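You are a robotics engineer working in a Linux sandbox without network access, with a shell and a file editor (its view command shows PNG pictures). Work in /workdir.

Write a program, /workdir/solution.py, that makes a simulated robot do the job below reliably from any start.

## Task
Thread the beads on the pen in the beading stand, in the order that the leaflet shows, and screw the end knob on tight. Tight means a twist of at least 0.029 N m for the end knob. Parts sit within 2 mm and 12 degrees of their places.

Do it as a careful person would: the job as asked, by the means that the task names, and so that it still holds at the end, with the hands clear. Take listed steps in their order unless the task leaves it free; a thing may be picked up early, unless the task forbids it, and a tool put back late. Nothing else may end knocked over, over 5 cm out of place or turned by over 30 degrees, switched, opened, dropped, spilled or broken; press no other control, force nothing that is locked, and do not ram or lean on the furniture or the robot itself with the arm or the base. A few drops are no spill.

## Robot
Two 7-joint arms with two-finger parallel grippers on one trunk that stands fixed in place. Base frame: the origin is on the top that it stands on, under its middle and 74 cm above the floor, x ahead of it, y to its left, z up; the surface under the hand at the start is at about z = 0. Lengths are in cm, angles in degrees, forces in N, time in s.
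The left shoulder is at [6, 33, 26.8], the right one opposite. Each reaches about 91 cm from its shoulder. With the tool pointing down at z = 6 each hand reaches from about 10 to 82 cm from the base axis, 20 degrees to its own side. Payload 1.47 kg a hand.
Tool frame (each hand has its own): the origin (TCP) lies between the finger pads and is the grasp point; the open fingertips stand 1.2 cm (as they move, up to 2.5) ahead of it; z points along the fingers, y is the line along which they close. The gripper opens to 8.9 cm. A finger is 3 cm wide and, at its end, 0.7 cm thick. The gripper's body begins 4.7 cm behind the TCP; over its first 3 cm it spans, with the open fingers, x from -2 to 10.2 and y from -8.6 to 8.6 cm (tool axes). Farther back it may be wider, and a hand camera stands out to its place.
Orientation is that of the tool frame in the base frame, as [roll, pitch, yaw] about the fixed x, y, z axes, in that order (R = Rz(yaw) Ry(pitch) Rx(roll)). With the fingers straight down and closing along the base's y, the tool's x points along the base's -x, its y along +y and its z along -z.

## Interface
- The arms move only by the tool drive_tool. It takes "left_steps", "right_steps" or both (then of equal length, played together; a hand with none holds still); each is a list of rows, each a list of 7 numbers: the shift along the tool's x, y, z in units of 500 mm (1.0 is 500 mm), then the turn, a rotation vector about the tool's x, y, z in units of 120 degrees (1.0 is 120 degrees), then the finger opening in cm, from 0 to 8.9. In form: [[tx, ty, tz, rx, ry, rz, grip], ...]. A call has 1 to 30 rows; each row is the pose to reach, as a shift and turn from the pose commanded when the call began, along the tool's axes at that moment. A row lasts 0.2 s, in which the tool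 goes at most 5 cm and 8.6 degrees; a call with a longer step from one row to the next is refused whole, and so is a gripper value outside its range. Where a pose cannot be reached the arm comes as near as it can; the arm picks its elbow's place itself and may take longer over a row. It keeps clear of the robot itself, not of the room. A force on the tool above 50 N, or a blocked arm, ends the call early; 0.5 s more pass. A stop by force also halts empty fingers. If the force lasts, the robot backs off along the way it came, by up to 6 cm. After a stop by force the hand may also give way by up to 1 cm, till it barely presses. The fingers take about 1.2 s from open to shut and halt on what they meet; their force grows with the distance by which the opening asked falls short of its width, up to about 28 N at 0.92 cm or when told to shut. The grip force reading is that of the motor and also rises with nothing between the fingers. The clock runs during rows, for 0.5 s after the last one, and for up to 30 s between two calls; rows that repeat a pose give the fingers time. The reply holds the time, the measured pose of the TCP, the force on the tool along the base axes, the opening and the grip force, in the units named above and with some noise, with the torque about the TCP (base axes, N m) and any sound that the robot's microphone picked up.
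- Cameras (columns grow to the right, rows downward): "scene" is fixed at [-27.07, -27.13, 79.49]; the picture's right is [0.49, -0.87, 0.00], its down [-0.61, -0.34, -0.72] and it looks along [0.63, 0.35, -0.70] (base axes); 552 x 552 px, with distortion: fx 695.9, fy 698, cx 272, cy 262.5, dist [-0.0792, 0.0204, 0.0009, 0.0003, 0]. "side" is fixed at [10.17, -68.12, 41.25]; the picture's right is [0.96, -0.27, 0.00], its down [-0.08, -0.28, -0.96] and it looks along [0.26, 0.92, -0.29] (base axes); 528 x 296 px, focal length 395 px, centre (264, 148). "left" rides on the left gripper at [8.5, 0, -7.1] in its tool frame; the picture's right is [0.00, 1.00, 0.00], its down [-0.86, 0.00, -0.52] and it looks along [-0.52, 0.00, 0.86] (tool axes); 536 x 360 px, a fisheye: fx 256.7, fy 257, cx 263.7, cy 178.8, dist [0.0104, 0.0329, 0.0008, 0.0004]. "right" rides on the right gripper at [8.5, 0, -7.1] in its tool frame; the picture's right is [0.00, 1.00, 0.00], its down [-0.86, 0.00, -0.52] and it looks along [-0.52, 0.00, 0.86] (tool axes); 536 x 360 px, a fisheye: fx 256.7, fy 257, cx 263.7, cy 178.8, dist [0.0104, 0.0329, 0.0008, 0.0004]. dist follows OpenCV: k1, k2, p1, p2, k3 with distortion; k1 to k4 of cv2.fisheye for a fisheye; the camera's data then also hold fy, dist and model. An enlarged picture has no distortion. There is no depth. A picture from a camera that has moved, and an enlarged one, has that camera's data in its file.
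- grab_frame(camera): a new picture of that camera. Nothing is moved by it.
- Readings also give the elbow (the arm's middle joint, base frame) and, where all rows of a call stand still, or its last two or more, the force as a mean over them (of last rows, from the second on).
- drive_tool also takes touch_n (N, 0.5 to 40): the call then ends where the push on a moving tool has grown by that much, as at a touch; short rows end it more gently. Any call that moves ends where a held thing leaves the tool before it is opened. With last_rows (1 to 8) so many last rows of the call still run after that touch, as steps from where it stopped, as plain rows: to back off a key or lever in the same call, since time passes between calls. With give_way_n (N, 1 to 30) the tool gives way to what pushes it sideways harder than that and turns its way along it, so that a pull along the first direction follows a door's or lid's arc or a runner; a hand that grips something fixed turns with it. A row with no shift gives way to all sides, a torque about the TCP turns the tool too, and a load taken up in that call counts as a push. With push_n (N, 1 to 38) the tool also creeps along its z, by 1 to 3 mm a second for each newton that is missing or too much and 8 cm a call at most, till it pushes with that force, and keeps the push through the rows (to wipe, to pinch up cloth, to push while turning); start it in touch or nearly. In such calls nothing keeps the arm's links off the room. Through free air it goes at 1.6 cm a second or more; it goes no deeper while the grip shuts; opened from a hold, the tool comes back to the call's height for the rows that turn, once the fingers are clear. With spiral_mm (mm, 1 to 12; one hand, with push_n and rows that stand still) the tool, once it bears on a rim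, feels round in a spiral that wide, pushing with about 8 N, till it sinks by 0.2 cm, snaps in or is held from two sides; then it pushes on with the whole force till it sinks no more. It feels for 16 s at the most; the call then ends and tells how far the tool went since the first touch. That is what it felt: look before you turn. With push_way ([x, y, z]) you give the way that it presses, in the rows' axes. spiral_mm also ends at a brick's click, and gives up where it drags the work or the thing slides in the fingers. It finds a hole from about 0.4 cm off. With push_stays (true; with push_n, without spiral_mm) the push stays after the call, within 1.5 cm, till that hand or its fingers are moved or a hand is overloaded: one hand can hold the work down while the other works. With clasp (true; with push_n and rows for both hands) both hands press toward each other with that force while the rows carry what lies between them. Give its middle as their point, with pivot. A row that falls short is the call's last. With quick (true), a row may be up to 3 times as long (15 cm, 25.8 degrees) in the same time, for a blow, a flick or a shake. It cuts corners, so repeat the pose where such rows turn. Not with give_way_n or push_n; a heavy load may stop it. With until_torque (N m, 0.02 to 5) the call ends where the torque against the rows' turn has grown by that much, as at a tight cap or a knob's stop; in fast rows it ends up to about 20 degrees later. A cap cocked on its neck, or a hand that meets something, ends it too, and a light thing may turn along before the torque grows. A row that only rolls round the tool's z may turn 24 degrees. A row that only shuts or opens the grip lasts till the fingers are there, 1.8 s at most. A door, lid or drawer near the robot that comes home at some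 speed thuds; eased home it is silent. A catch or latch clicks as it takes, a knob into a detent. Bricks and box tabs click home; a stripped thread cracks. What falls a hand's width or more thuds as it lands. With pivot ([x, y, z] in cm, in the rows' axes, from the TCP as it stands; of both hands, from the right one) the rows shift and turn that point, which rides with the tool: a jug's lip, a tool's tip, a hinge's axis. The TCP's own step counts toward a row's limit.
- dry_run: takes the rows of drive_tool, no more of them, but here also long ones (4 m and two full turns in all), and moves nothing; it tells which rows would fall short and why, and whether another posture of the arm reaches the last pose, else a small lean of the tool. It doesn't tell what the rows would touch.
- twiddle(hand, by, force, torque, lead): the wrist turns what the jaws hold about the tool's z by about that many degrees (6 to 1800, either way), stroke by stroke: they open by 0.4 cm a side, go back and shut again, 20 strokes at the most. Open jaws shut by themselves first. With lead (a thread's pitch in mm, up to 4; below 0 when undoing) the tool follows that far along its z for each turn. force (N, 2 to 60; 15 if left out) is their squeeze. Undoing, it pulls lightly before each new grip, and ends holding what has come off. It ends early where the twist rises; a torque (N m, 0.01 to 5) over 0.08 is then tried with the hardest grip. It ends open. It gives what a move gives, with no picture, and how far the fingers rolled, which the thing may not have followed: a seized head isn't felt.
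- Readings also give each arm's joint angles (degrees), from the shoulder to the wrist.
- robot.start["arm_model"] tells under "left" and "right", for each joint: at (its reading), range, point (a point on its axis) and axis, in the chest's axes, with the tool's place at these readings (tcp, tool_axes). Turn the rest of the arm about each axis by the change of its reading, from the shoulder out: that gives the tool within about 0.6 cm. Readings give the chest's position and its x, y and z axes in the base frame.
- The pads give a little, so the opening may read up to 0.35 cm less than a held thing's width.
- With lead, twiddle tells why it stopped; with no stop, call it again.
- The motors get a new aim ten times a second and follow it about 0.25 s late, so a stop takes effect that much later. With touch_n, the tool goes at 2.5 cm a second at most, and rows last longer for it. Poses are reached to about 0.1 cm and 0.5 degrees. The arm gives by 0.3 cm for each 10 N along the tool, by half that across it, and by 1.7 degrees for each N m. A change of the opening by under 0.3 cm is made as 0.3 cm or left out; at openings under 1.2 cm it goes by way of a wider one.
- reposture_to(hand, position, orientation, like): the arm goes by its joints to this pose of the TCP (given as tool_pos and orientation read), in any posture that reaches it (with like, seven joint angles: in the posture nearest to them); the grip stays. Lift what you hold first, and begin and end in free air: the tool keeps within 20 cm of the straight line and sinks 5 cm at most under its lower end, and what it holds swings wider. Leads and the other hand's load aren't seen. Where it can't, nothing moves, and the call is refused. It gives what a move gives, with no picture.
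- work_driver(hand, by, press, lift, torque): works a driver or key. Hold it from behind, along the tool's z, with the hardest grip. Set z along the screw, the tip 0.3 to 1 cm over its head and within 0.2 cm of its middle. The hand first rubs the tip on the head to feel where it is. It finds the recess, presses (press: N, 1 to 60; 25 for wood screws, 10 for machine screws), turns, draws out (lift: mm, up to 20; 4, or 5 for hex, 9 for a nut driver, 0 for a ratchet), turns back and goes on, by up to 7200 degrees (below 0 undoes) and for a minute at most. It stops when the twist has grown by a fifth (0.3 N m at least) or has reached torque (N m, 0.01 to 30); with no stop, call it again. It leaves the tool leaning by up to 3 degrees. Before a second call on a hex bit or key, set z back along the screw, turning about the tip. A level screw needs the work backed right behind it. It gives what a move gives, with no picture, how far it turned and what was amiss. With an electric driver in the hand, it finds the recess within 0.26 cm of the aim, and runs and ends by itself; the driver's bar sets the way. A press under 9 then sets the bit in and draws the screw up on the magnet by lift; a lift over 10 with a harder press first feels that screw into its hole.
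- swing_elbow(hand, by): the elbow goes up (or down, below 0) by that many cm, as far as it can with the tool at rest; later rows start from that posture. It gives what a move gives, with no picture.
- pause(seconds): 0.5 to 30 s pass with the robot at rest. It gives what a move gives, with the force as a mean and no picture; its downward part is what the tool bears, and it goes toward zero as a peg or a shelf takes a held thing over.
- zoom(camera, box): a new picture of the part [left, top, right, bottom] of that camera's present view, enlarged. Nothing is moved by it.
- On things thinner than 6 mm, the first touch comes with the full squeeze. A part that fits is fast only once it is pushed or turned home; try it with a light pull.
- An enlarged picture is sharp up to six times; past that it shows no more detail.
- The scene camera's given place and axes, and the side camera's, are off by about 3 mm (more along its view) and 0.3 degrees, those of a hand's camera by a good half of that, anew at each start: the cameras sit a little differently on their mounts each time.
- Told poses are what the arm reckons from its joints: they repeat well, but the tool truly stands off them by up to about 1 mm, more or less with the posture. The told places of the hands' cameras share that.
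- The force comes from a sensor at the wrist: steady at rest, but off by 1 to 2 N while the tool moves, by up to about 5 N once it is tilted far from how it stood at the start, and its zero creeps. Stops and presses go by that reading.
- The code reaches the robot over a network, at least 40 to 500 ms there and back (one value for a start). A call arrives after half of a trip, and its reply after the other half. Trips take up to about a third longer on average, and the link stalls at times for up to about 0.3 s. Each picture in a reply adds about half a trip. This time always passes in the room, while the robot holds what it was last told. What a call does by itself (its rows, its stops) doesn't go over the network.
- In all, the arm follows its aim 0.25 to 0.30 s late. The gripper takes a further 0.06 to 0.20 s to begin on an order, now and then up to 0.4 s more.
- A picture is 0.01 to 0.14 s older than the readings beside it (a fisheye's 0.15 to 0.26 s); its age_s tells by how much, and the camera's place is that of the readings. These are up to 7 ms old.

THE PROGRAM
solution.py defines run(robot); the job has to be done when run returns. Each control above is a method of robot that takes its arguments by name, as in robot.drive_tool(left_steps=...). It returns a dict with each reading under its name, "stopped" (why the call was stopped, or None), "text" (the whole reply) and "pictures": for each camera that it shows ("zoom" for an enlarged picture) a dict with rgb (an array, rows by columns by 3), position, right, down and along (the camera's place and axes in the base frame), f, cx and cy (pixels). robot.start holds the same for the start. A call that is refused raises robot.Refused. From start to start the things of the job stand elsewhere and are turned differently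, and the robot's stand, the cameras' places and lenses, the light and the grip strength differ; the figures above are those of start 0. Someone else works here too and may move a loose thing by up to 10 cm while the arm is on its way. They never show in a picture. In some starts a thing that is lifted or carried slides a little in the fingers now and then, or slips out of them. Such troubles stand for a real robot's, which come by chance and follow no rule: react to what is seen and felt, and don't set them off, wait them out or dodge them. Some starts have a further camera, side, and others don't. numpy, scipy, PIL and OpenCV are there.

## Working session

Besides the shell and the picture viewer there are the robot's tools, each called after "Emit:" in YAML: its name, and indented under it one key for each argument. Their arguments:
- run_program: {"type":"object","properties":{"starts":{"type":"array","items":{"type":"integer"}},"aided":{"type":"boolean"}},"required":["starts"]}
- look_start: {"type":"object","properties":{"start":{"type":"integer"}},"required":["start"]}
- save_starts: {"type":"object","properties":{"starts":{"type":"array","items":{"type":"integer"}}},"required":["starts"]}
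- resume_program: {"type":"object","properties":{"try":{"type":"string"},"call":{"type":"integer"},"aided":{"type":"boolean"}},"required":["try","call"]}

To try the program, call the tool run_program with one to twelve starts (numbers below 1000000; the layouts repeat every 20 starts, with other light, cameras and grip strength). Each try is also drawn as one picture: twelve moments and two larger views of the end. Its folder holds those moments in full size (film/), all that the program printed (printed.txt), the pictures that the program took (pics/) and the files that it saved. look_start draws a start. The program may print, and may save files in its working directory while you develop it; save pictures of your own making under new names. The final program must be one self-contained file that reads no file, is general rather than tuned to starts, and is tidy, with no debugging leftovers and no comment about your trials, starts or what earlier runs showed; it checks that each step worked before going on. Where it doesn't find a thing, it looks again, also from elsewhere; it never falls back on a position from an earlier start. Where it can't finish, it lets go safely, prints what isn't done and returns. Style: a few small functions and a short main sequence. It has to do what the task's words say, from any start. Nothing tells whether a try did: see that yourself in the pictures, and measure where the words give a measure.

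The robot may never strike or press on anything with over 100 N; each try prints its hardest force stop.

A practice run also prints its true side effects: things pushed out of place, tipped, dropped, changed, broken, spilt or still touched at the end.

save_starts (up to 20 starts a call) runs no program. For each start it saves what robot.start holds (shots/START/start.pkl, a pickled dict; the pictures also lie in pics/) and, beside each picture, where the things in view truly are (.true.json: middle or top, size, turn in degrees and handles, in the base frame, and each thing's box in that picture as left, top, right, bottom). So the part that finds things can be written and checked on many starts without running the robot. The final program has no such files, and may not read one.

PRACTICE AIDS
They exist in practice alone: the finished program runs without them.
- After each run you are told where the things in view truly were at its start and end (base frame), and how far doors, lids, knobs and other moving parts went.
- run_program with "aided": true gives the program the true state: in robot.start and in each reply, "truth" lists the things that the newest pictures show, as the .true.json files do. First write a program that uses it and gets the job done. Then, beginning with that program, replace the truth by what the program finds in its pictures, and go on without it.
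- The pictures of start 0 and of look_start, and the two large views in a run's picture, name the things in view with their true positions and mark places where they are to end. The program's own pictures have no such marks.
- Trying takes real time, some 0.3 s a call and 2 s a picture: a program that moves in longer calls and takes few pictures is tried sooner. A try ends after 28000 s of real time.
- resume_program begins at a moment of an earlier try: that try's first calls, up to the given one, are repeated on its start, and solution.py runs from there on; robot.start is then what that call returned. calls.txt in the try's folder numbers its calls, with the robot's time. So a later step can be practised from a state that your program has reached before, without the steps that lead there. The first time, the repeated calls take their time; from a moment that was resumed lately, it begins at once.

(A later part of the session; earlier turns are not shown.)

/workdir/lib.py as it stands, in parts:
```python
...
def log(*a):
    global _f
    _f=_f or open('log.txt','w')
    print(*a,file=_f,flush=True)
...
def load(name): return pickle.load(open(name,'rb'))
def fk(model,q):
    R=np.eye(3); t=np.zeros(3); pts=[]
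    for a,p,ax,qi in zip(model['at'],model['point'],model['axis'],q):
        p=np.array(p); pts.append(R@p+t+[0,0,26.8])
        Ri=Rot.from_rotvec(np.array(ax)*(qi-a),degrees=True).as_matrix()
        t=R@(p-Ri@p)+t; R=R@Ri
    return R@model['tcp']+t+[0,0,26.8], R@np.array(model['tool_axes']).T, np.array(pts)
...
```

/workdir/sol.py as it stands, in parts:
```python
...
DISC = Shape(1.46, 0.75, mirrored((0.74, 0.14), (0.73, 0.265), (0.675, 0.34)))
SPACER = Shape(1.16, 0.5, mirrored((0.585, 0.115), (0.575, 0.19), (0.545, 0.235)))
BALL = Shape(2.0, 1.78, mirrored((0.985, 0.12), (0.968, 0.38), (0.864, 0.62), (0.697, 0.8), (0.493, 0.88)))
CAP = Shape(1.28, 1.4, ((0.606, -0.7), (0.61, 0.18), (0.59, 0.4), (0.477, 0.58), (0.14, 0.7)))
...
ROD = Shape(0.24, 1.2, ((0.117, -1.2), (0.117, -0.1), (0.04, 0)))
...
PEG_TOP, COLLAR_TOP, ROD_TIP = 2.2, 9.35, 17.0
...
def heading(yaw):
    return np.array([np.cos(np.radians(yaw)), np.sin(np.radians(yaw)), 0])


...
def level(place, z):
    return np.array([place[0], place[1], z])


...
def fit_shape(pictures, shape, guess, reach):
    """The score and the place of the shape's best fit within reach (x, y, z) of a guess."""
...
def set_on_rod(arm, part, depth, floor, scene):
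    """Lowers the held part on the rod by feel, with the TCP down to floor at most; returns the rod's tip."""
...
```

```bash
cd /workdir && sed -n 40,240p runs/020_start42/log.txt | grep -v "likeness\|match_out\|pic z" | cut -c1-170 | sed -n '18,36p;52,72p;86,106p'
```

```text
    #43 drive r t75.7 [27.96, 28.05, 24.06] [-179.9, -0.2, 70.5] F [0.3, 0.3, 0.1] Tz 0.0 op 1.52 j [64 38 10 62 -6 80  3]  
  hover  [28. 28. 13.]  None = True
    #44 drive r t76.8 [30.85, 26.9, 24.1] [-179.9, -0.2, 70.0] F [-0.2, -0.1, 0.3] Tz 0.0 op 1.52 j [62 38 10 62 -6 80  0]  
    #46 drive r t78.7 [25.17, 29.08, 23.95] [179.8, -0.1, 70.0] F [-0.1, 0.0, 0.2] Tz 0.01 op 1.52 j [66 39 11 61 -7 81  6]  
  fit_shape ( ) ROD [28. 28. 17.] (1 1 0.500) = (0.580 [27.86 27.57 16.98])
  find_tip   = [27.86 27.57 16.98]
    #48 drive r t80.9 [27.86, 27.56, 22.02] [-179.9, 0.1, 70.4] F [0.0, 0.0, 0.0] Tz 0.0 op 1.52 j [63 37 11 67 -7 77  3]  
  fit_shape () DISC [27.86 27.56 20.61] (0.700 0.700 0.700) = (0.702 [27.74 27.39 20.44])
    #50 drive r t83.5 [27.98, 27.73, 19.59] [-179.9, 0.1, 70.3] F [0.2, 0.1, 0.7] Tz 0.0 op 1.52 j [65 38  8 69 -5 73  2]  
    #51 drive r t88.9 [28.03, 27.75, 13.24] [-179.9, 0.1, 69.9] F [0.0, 0.2, 0.2] Tz 0.0 op 1.52 j [64 40  8 76 -6 64  3]  
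  set_on_rod  green disc 1.415 13.200  = [27.86 27.57 16.98]
    #52 drive r t90.3 [28.03, 27.75, 13.24] [-179.9, 0.1, 69.9] F [0.0, 0.2, 0.2] Tz 0.0 op 3.2 j [64 40  8 76 -6 64  3]  
    #53 drive r t91.8 [27.95, 27.77, 21.02] [-180.0, -0.2, 70.4] F [-0.1, -0.1, 0.4] Tz 0.0 op 3.2 j [65 37  9 68 -5 75  2]  
  fit_shape () DISC [27.86 27.57  9.72] (0.400 0.400 0.150) = (0.579 [27.89 27.44  9.55])
  thread  green disc 9.350  = None
thread>  gold spacer 10.100 
pick>  gold spacer 
    #55 drive r t93.5 [27.98, 27.76, 20.97] [180.0, -0.1, 70.3] F [0.0, -0.2, 0.3] Tz 0.0 op 2.52 j [65 37  9 68 -5 75  2]  
    #56 drive r t94.8 [27.92, 27.7, 24.08] [180.0, -0.2, 70.3] F [0.0, 0.0, 0.3] Tz 0.0 op 2.52 j [65 37  9 63 -5 80  2]  
    #71 drive r t123.1 [31.25, 26.65, 23.98] [-180.0, -0.1, 69.8] F [0.1, -0.2, 0.5] Tz 0.0 op 1.16 j [63 38  6 62 -4 80 -1]  
    #73 drive r t124.9 [25.48, 28.67, 24.03] [-179.7, 0.4, 69.9] F [0.3, -0.3, 0.3] Tz 0.0 op 1.16 j [68 38  8 61 -4 81  5]  
  fit_shape ( ) ROD [28.33 27.67 17.  ] (1 1 0.500) = (0.575 [27.92 27.61 16.93])
  find_tip   = [27.92 27.61 16.93]
    #75 drive r t127.3 [27.96, 27.62, 22.03] [179.9, -0.3, 69.5] F [0.1, -0.1, 0.3] Tz 0.0 op 1.16 j [66 37  7 67 -4 76  3]  
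  fit_shape () SPACER [27.96 27.62 20.44] (0.700 0.700 0.700) = (0.534 [27.82 27.45 20.2 ])
    #77 drive r t129.9 [28.04, 27.8, 19.72] [180.0, 0.2, 70.0] F [-0.1, -0.2, 0.7] Tz 0.0 op 1.16 j [65 38  7 69 -5 74  2]  
    #78 drive r t135.3 [28.07, 27.81, 13.22] [180.0, 0.2, 70.0] F [-0.1, -0.2, 0.4] Tz 0.0 op 1.16 j [65 40  7 75 -5 65  3]  
  set_on_rod  gold spacer 1.590 13.200  = [27.92 27.61 16.93]
    #79 drive r t136.7 [28.07, 27.81, 13.22] [-180.0, 0.2, 69.5] F [0.0, -0.2, 0.4] Tz 0.0 op 3.25 j [65 40  7 75 -5 65  3]  
    #80 drive r t138.3 [28.06, 27.75, 21.02] [179.9, -0.3, 70.0] F [0.0, -0.3, 0.3] Tz 0.0 op 3.25 j [65 37  8 68 -5 75  3]  
  fit_shape () SPACER [27.92 27.61 10.35] (0.400 0.400 0.150) = (0.640 [27.94 27.78 10.5 ])
  thread  gold spacer 10.100  = None
thread>  blue disc 10.600 
pick>  blue disc 
    #82 drive r t139.8 [28.04, 27.77, 20.95] [179.9, -0.2, 70.0] F [0.1, -0.2, 0.3] Tz 0.0 op 2.84 j [65 37  8 68 -5 75  3]  
    #83 drive r t141.1 [28.07, 27.76, 24.0] [180.0, -0.1, 70.0] F [0.2, -0.1, 0.6] Tz -0.01 op 2.84 j [65 38  8 62 -5 80  2]  
    #84 drive r t144.4 [35.64, 11.6, 41.0] [-180.0, 0.1, -0.4] F [0.1, 0.1, 0.2] Tz 0.0 op 2.84 j [59 16 -4 67  1 98 56]  
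  likely_places  blue disc  = ([18.37 -0.6   2.58] [20.16 -6.55  2.58] [22.19 -3.05  2.58])
    #88 drive r t148.7 [18.44, -0.68, 23.95] [-179.9, 0.0, 39.2] F [0.2, 0.1, 0.4] Tz 0.0 op 2.84 j [ 69 -24   0 139   0  66  30]  
  hover  [18.37 -0.6   4.  ]  = True
  fit_shape ( ) ROD [28.   27.67 17.  ] (1 1 0.500) = (0.531 [28.03 27.77 16.7 ])
  find_tip   = [28.03 27.77 16.7 ]
    #102 drive r t173.8 [28.07, 27.72, 22.01] [179.8, -0.1, 70.0] F [0.5, 0.1, 0.0] Tz 0.0 op 1.4 j [69 37  2 66 -1 77  1]  
  fit_shape () DISC [28.07 27.72 20.58] (0.700 0.700 0.700) = (0.550 [27.95 27.57 20.5 ])
    #104 drive r t176.6 [28.15, 27.98, 19.31] [-179.7, 0.0, 70.5] F [0.1, 0.0, 0.3] Tz 0.0 op 1.4 j [68 38  2 69 -1 73  0]  
    #105 drive r t181.8 [28.11, 27.87, 13.23] [179.8, 0.1, 70.0] F [-0.1, -0.5, 0.4] Tz 0.0 op 1.4 j [68 40  2 75 -2 65  1] STOP stopped in row 22 (right hand): the force
  set_on_rod  blue disc 1.435 13.200  = [28.03 27.77 16.7 ]
    #106 drive r t183.2 [28.11, 27.88, 13.24] [179.8, 0.1, 70.1] F [-0.1, -0.1, 0.6] Tz 0.0 op 3.2 j [68 40  2 75 -2 65  1]  
    #107 drive r t184.6 [28.06, 27.92, 21.03] [179.8, 0.1, 70.0] F [0.0, 0.1, 0.5] Tz 0.0 op 3.2 j [68 38  3 66 -2 76  1]  
  fit_shape () DISC [28.03 27.77 10.97] (0.400 0.400 0.150) = (0.603 [27.95 27.67 10.91])
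  thread  blue disc 10.600  = None
thread>  gold spacer 11.350 
pick>  gold spacer 
    #109 drive r t186.4 [28.08, 27.92, 21.0] [179.8, 0.1, 70.0] F [0.0, 0.1, 0.5] Tz 0.0 op 2.52 j [68 38  3 66 -2 76  1]  
    #110 drive r t187.6 [28.14, 27.86, 24.08] [-179.7, 0.0, 70.0] F [0.0, -0.1, 0.1] Tz 0.0 op 2.52 j [68 38  3 62 -2 80  1]  
    #111 drive r t191.0 [35.64, 11.71, 40.99] [180.0, 0.0, -0.1] F [0.3, 0.1, 0.2] Tz 0.0 op 2.52 j [63 16 -9 66  2 98 55]  
  likely_places  gold spacer  = ([24.72 10.22  2.45] [22.59  6.61  2.45] [20.51  3.02  2.45])
    #115 drive r t196.2 [24.75, 10.14, 23.99] [179.9, 0.1, 66.8] F [-0.3, 0.0, 0.3] Tz 0.0 op 2.52 j [ 66   0   0 115   0  65   0]  
  hover  [24.72 10.22  4.  ]  = True
    #116 drive r t203.2 [24.75, 10.29, 8.99] [180.0, 0.1, 66.8] F [0.2, 0.2, 0.6] Tz 0.0 op 2.52 j [ 69  12  -3 127   1  41  -1]  
  inspect  gold spacer [24.72 10.22  2.45] = [24.5  10.07  2.45]
```

```bash
cd /workdir && grep INHAND runs/016_start21/log.txt | awk '{printf "%s %s", ($3=="grip"?"\n"$2:""), ""; $1=$2=""; printf "|%s", $0}' | sed 's/  */ /g' | cut -c1-260; cat > t5.py <<'EOF'
from lib import load
import glob,time,re,sys
from sol import *
np.set_printoptions(suppress=True,precision=2,linewidth=220,sign=' ',floatmode='fixed')
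SH=[DISC,SPACER,DISC,SPACER,BALL,SPACER,DISC,SPACER,DISC,CAP]
for d in sorted(glob.glob(sys.argv[1])):
    print(d)
    for i,f in enumerate(sorted(glob.glob(d+'/z/*set_on_rod.pkl'))[:10]):
        c=load(f); g=c['args'][0]; s,P=fit_shape([c],SH[i],g,(.7,.7,.7)); s2,Q=fit_shape([c],SH[i],g,(.7,.7,0))
        t=min(c['truth'],key=lambda q:norm(q['centre']-g))
        print(i,'free',c['R'].T@(P-g),f'{s:.2f}','knownz',c['R'].T@(Q-g),f'{s2:.2f}','true',c['R'].T@(t['centre']-g),t['tilt'],'err',c['err'])
EOF
python t5.py 'runs/020*'
```

```text
0 | grip [ 0. -0.07 1.36] 0 1.48 | 6 [-0. 0.06 1.39] 0 1.48 | 24 [-0.03 0.02 1.39] 0 1.48 | pen0 [ 0.02 -0.05 1.32] 0 1.48 | pen [ 0.02 -0.05 1.32] 0 1.48 | over [ 0.03 -0.01 1.44] 0 1.48 | on [-0.05 -0. 1.41] 0 1.48
1 | grip [0.03 0.02 1.51] 0 1.15 | 6 [ 0.02 -0.02 1.54] 0 1.15 | 24 [-0.07 -0.01 1.55] 0 1.15 | pen0 [-0.03 -0. 1.52] 0 1.15 | pen [-0.03 -0. 1.62] 0 1.15 | over [-0.09 0.04 1.51] 0 1.15 | on [ 0. -0.02 1.6 ] 0 1.15
2 | grip [-0.03 -0.05 1.37] 1 1.48 | 6 [-0.07 0.03 1.44] 1 1.48 | 24 [-0.08 0.03 1.42] 1 1.48 | pen0 [-0.12 -0.03 1.45] 1 1.48 | pen [-0.12 -0.03 1.35] 1 1.48 | over [-0.03 0.02 1.38] 1 1.48 | on [-0.04 -0.07 1.39] 1 1.48
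3 | grip [0.05 0.01 1.49] 0 1.15 | 6 [0.12 0.03 1.56] 0 1.15 | 24 [ 0.08 -0.04 1.57] 0 1.15 | pen0 [ 0.08 -0.03 1.58] 0 1.15 | pen [ 0.08 -0.03 1.48] 0 1.15 | over [0.02 0. 1.51] 0 1.15 | on [ 0.08 -0.04 1.52] 0 1.15
4 | grip [-0.1 -0.01 0.92] 0 1.95 | 6 [-0.01 0.01 0.9 ] 0 1.95 | 24 [-0.02 -0.01 0.91] 0 1.95 | pen0 [-0.11 0.01 0.91] 0 1.95 | pen [-0.11 0.01 0.91] 0 1.95 | over [-0.03 0.01 0.92] 0 1.95 | on [-0.11 0. 0.84] 0 1.95
5 | grip [0.02 0.01 1.49] 0 1.12 | 6 [0.07 0.02 1.51] 0 1.12 | 24 [ 0.03 -0.02 1.54] 0 1.12 | pen0 [0.09 0.02 1.51] 0 1.12 | pen [0.09 0.02 1.51] 0 1.12 | over [ 0.05 -0.01 1.55] 0 1.12 | on [ 0.04 -0.04 1.5 ] 0 1.12
6 | grip [-0. -0.03 1.44] 0 1.48 | 6 [-0.02 0.02 1.51] 0 1.48 | 24 [0. 0.04 1.48] 0 1.48 | pen0 [-0.03 -0.01 1.46] 0 1.48 | pen [-0.03 -0.01 1.46] 0 1.48 | over [-0.01 -0.02 1.49] 0 1.48 | on [-0.01 0.03 1.51] 0 1.48
7 | grip [-0.03 -0. 1.51] 2 1.2 | 6 [-0.01 -0.05 1.52] 2 1.2 | 24 [-0.06 -0.03 1.52] 2 1.15 | pen0 [-0.05 0.02 1.57] 2 1.15 | pen [-0.05 -0.08 1.57] 2 1.15 | over [-0.04 0.03 1.54] 2 1.15 | on [-0. -0.05 1.54] 2 1.15
8 | grip [0.1 0.03 1.39] 0 1.48 | 6 [0.06 0.03 1.43] 0 1.48 | 24 [-0. 0.07 1.45] 0 1.48 | pen0 [ 0.06 -0.02 1.42] 0 1.45 | pen [ 0.06 -0.02 1.32] 0 1.45 | over [0.07 0.04 1.28] 0 1.4 | on [0.02 0.02 1.23] 0 1.4
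9 | grip [0.02 0.02 2.01] 0 1.27 | 6 [-0.06 -0. 1.99] 0 1.25 | 24 [ 0.01 -0.03 1.75] 0 1.25 | pen0 [-0.04 0.05 1.8 ] 1 1.25 | pen [-0.04 0.05 1.8 ] 1 1.25 | over [ 0.02 -0. 1.68] 1 1.25 | on [ 0.02 -0.01 1.7 ] 0 1.25 stopped in row 5 (left hand): the force on 
runs/020_start42
0 free [-0.20 -0.06  0.16] 0.70 knownz [-0.03 -0.05  0.00] 0.57 true [-0.04  0.06  0.00] 0 err [-0.09  0.12 -0.10]
1 free [-0.21 -0.08  0.24] 0.53 knownz [ 0.02 -0.05  0.00] 0.46 true [-0.00  0.04  0.04] 1 err [-0.09  0.12 -0.10]
2 free [-0.18 -0.06  0.08] 0.55 knownz [-0.10 -0.06 -0.00] 0.52 true [ 0.03  0.13 -0.12] 0 err [-0.09  0.12 -0.10]
3 free [-0.20 -0.04  0.12] 0.62 knownz [-0.07 -0.04  0.00] 0.58 true [-0.06  0.11 -0.06] 0 err [-0.09  0.12 -0.10]
4 free [-0.04 -0.04  0.02] 0.70 knownz [-0.01 -0.04 -0.00] 0.67 true [ 0.08  0.12 -0.05] 0 err [-0.09  0.12 -0.10]
5 free [-0.25 -0.05  0.18] 0.64 knownz [-0.05 -0.05  0.00] 0.53 true [-0.04  0.10 -0.01] 1 err [-0.09  0.12 -0.10]
6 free [-0.16 -0.07  0.16] 0.71 knownz [ 0.01 -0.07 -0.00] 0.58 true [-0.05  0.07 -0.07] 1 err [-0.09  0.12 -0.10]
7 free [-0.12 -0.03  0.15] 0.64 knownz [ 0.04 -0.03 -0.00] 0.56 true [ 0.09  0.13 -0.01] 1 err [-0.09  0.12 -0.10]
8 free [-0.18 -0.06  0.20] 0.65 knownz [ 0.03 -0.06 -0.00] 0.51 true [-0.03  0.04 -0.02] 1 err [-0.09  0.12 -0.10]
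9 free [-0.19 -0.08  0.12] 0.43 knownz [-0.08 -0.08  0.00] 0.38 true [-0.07  0.05 -0.02] 0 err [-0.09  0.12 -0.10]
runs/020_start44
0 free [-0.09 -0.03  0.01] 0.53 knownz [-0.08 -0.03  0.00] 0.53 true [ 0.00 -0.06 -0.05] 0 err [ 0.02  0.09 -0.16]
1 free [-0.05 -0.01  0.00] 0.46 knownz [-0.05 -0.01 -0.00] 0.46 true [-0.10 -0.05 -0.02] 1 err [ 0.02  0.09 -0.16]
2 free [-0.15  0.02  0.06] 0.47 knownz [-0.09  0.01  0.00] 0.46 true [-0.03  0.04 -0.06] 1 err [ 0.02  0.09 -0.16]
3 free [-0.13  0.08 -0.05] 0.46 knownz [-0.19  0.09 -0.00] 0.45 true [-0.12  0.00 -0.07] 2 err [ 0.02  0.09 -0.16]
4 free [-0.05 -0.00 -0.02] 0.66 knownz [-0.07  0.00 -0.00] 0.65 true [-0.02 -0.03 -0.06] 0 err [ 0.02  0.09 -0.16]
5 free [-0.14 -0.01  0.14] 0.44 knownz [-0.01 -0.00  0.00] 0.46 true [-0.04 -0.05 -0.03] 1 err [ 0.02  0.09 -0.16]
6 free [-0.15  0.01  0.08] 0.49 knownz [-0.06  0.02 -0.00] 0.47 true [-0.10 -0.01 -0.03] 0 err [ 0.02  0.09 -0.16]
7 free [-0.04 -0.00 -0.03] 0.48 knownz [-0.07 -0.00  0.00] 0.47 true [-0.02 -0.03  0.03] 0 err [ 0.02  0.09 -0.16]
8 free [-0.03 -0.00  0.07] 0.52 knownz [ 0.03  0.00  0.00] 0.50 true [-0.02 -0.03 -0.04] 0 err [ 0.02  0.09 -0.16]
9 free [-0.14  0.01  0.04] 0.44 knownz [-0.10  0.01  0.00] 0.43 true [-0.07 -0.00 -0.07] 0 err [ 0.02  0.09 -0.16]
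runs/020_start52
0 free [ 0.01 -0.13  0.00] 0.70 knownz [ 0.01 -0.13 -0.00] 0.70 true [ 0.15 -0.04 -0.02] 0 err [-0.17  0.12  0.55]
1 free [ 0.01 -0.16 -0.09] 0.65 knownz [-0.07 -0.16  0.00] 0.63 true [ 0.05 -0.11 -0.04] 1 err [-0.17  0.12  0.55]
2 free [-0.04 -0.15 -0.25] 0.56 knownz [-0.29 -0.12  0.00] 0.40 true [ 0.05 -0.02 -0.25] 0 err [-0.17  0.12  0.55]
3 free [ 0.10 -0.14 -0.12] 0.63 knownz [-0.02 -0.13  0.00] 0.61 true [ 0.14  0.02  0.03] 1 err [-0.17  0.12  0.55]
4 free [ 0.08 -0.14 -0.09] 0.66 knownz [-0.02 -0.13 -0.00] 0.59 true [ 0.16  0.03 -0.12] 2 err [-0.17  0.12  0.55]
5 free [-0.02 -0.11 -0.07] 0.62 knownz [-0.09 -0.10 -0.00] 0.61 true [ 0.06  0.05 -0.04] 1 err [-0.17  0.12  0.55]
6 free [ 0.07 -0.11 -0.03] 0.69 knownz [ 0.04 -0.12  0.00] 0.69 true [ 0.19 -0.07  0.03] 0 err [-0.17  0.12  0.55]
7 free [-0.01 -0.12 -0.04] 0.57 knownz [-0.06 -0.12  0.00] 0.57 true [ 0.08 -0.01  0.06] 0 err [-0.17  0.12  0.55]
8 free [-0.09 -0.14 -0.06] 0.65 knownz [-0.14 -0.13 -0.00] 0.64 true [ 0.01 -0.07 -0.06] 0 err [-0.17  0.12  0.55]
9 free [ 0.16 -0.14 -0.17] 0.49 knownz [-0.00 -0.16 -0.00] 0.42 true [ 0.21 -0.09  0.04] 2 err [-0.17  0.12  0.55]
runs/020_start57
0 free [-0.05 -0.00  0.02] 0.63 knownz [-0.03 -0.01  0.00] 0.62 true [-0.00 -0.03  0.04] 0 err [-0.03 -0.08  0.28]
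1 free [-0.04 -0.01  0.08] 0.67 knownz [ 0.03 -0.01 -0.00] 0.66 true [ 0.02  0.06  0.05] 0 err [-0.03 -0.08  0.28]
2 free [-0.12 -0.07  0.10] 0.67 knownz [-0.03 -0.06 -0.00] 0.64 true [ 0.04 -0.01 -0.03] 0 err [-0.03 -0.08  0.28]
3 free [ 0.01 -0.02  0.04] 0.60 knownz [ 0.05 -0.02  0.00] 0.59 true [ 0.07  0.02  0.03] 1 err [-0.03 -0.08  0.28]
4 free [ 0.11  0.00 -0.05] 0.67 knownz [ 0.06  0.01  0.00] 0.66 true [ 0.15  0.00 -0.04] 0 err [-0.03 -0.08  0.28]
5 free [ 0.10 -0.02  0.03] 0.69 knownz [ 0.13 -0.02 -0.00] 0.68 true [ 0.17  0.01 -0.01] 0 err [-0.03 -0.08  0.28]
6 free [-0.01 -0.02  0.07] 0.58 knownz [ 0.06 -0.02  0.00] 0.57 true [ 0.09  0.05  0.03] 0 err [-0.03 -0.08  0.28]
7 free [ 0.02 -0.03  0.02] 0.58 knownz [ 0.04 -0.03  0.00] 0.57 true [ 0.08  0.00  0.02] 1 err [-0.03 -0.08  0.28]
```

```bash
cd /workdir && cat > t6.py <<'EOF'
from lib import load,fk
import glob,time,re,sys
from sol import *
np.set_printoptions(suppress=True,precision=2,linewidth=220,sign=' ',floatmode='fixed')
SH=[DISC,SPACER,DISC,SPACER,BALL,SPACER,DISC,SPACER,DISC,CAP]
tops=COLLAR_TOP+np.r_[0,np.cumsum([s.height for s in SH])]
M=load('shots/0/start.pkl')['arm_model']
for d in sorted(glob.glob(sys.argv[1])):
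    F=sorted(glob.glob(d+'/z/*_thread.pkl')); a=[];b=[]
    for i,f in enumerate(F):
        c=load(f); g=c['args'][0]
        a.append(fit_shape([c],SH[i],g,(.4,.4,.15))[0]); b.append(fit_shape([c],SH[i+1],level(g,tops[i+1]+SH[i+1].height/2),(.4,.4,.15))[0])
    print(d,'\n  there ',np.array(a),'\n  absent',np.array(b))
    F=sorted(glob.glob(d+'/z/*_find_tip.pkl')); a=[];b=[]
    for k in range(4,len(F)-1,2):
        cs=[load(F[k]),load(F[k+1])]; g=cs[0]['args'][0]+Z
        a.append(fit_shape(cs,ROD,g,(1,1,0))[0]); b.append(max(fit_shape(cs,ROD,g+2*heading(t),(1,1,0))[0] for t in (0,90,180,270)))
    print('  rod   ',np.array(a),'\n  absent',np.array(b))
    E=[]
    for l in open(d+'/log.txt'):
        m=re.search(r'drive (.) t.* j \[(.*?)\]',l)
        if m: q=np.array(m[2].split(),float); E.append(np.r_[fk(M['left' if m[1]=='l' else 'right'],q)[2][3],q])
    E=np.array(E); print('  elbow/joint min',E.min(0).round(),'\n  max',E.max(0).round())
EOF
python t6.py 'runs/020*'
```

```text
runs/020_start42 
  there  [ 0.58  0.64  0.60  0.67  0.76  0.56  0.54  0.65  0.71] 
  absent [ 0.27  0.41  0.33  0.09  0.29  0.22  0.27  0.20  0.41]
  rod    [ 0.57  0.53  0.48  0.50  0.45  0.44  0.55  0.55  0.61  0.39] 
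  absent [ 0.30  0.28  0.32  0.32  0.30  0.32  0.25  0.27  0.25  0.26]
  elbow/joint min [   1.00  -47.00   42.00   39.00  -38.00  -69.00   37.00  -29.00   25.00 -142.00] 
  max [  17.00   46.00   57.00  123.00   54.00   20.00  164.00   45.00  115.00   87.00]
runs/020_start44 
  there  [ 0.65  0.62  0.68  0.67  0.66  0.56  0.68  0.62  0.72] 
  absent [ 0.26  0.34  0.26  0.13  0.26  0.17  0.25  0.26  0.37]
  rod    [ 0.63  0.62  0.62  0.64  0.64  0.50  0.63  0.56  0.63  0.39] 
  absent [ 0.33  0.19  0.21  0.22  0.23  0.22  0.21  0.22  0.22  0.23]
  elbow/joint min [  -4.00  -44.00   46.00   36.00  -40.00  -30.00   54.00  -26.00   25.00 -150.00] 
  max [  16.00   47.00   57.00   71.00   41.00   36.00  166.00   18.00  107.00  154.00]
runs/020_start52 
  there  [ 0.62  0.64  0.66  0.66  0.72  0.56  0.67  0.66  0.78] 
  absent [ 0.26  0.43  0.28  0.11  0.25  0.21  0.24  0.38  0.40]
  rod    [ 0.58  0.49  0.48  0.48  0.57  0.54  0.53  0.56  0.57  0.40] 
  absent [ 0.29  0.27  0.25  0.25  0.21  0.18  0.20  0.14  0.15  0.14]
  elbow/joint min [ -12.00  -27.00   37.00  -76.00  -45.00    3.00   41.00  -63.00   30.00 -127.00] 
  max [  30.00   51.00   57.00   53.00   75.00  138.00  157.00   31.00  117.00  139.00]
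runs/020_start57 
  there  [ 0.62  0.64  0.69  0.69  0.69  0.61  0.72  0.69] 
  absent [ 0.25  0.37  0.28  0.04  0.25  0.22  0.27  0.40]
  rod    [ 0.48  0.48  0.48  0.40  0.37  0.42  0.48  0.40] 
  absent [ 0.24  0.24  0.23  0.25  0.27  0.22  0.21  0.21]
  elbow/joint min [ -18.00  -50.00   42.00  -43.00  -68.00  -38.00   80.00  -27.00   25.00 -142.00] 
  max [  16.00   44.00   57.00   79.00   24.00  112.00  181.00   47.00  103.00  123.00]
```

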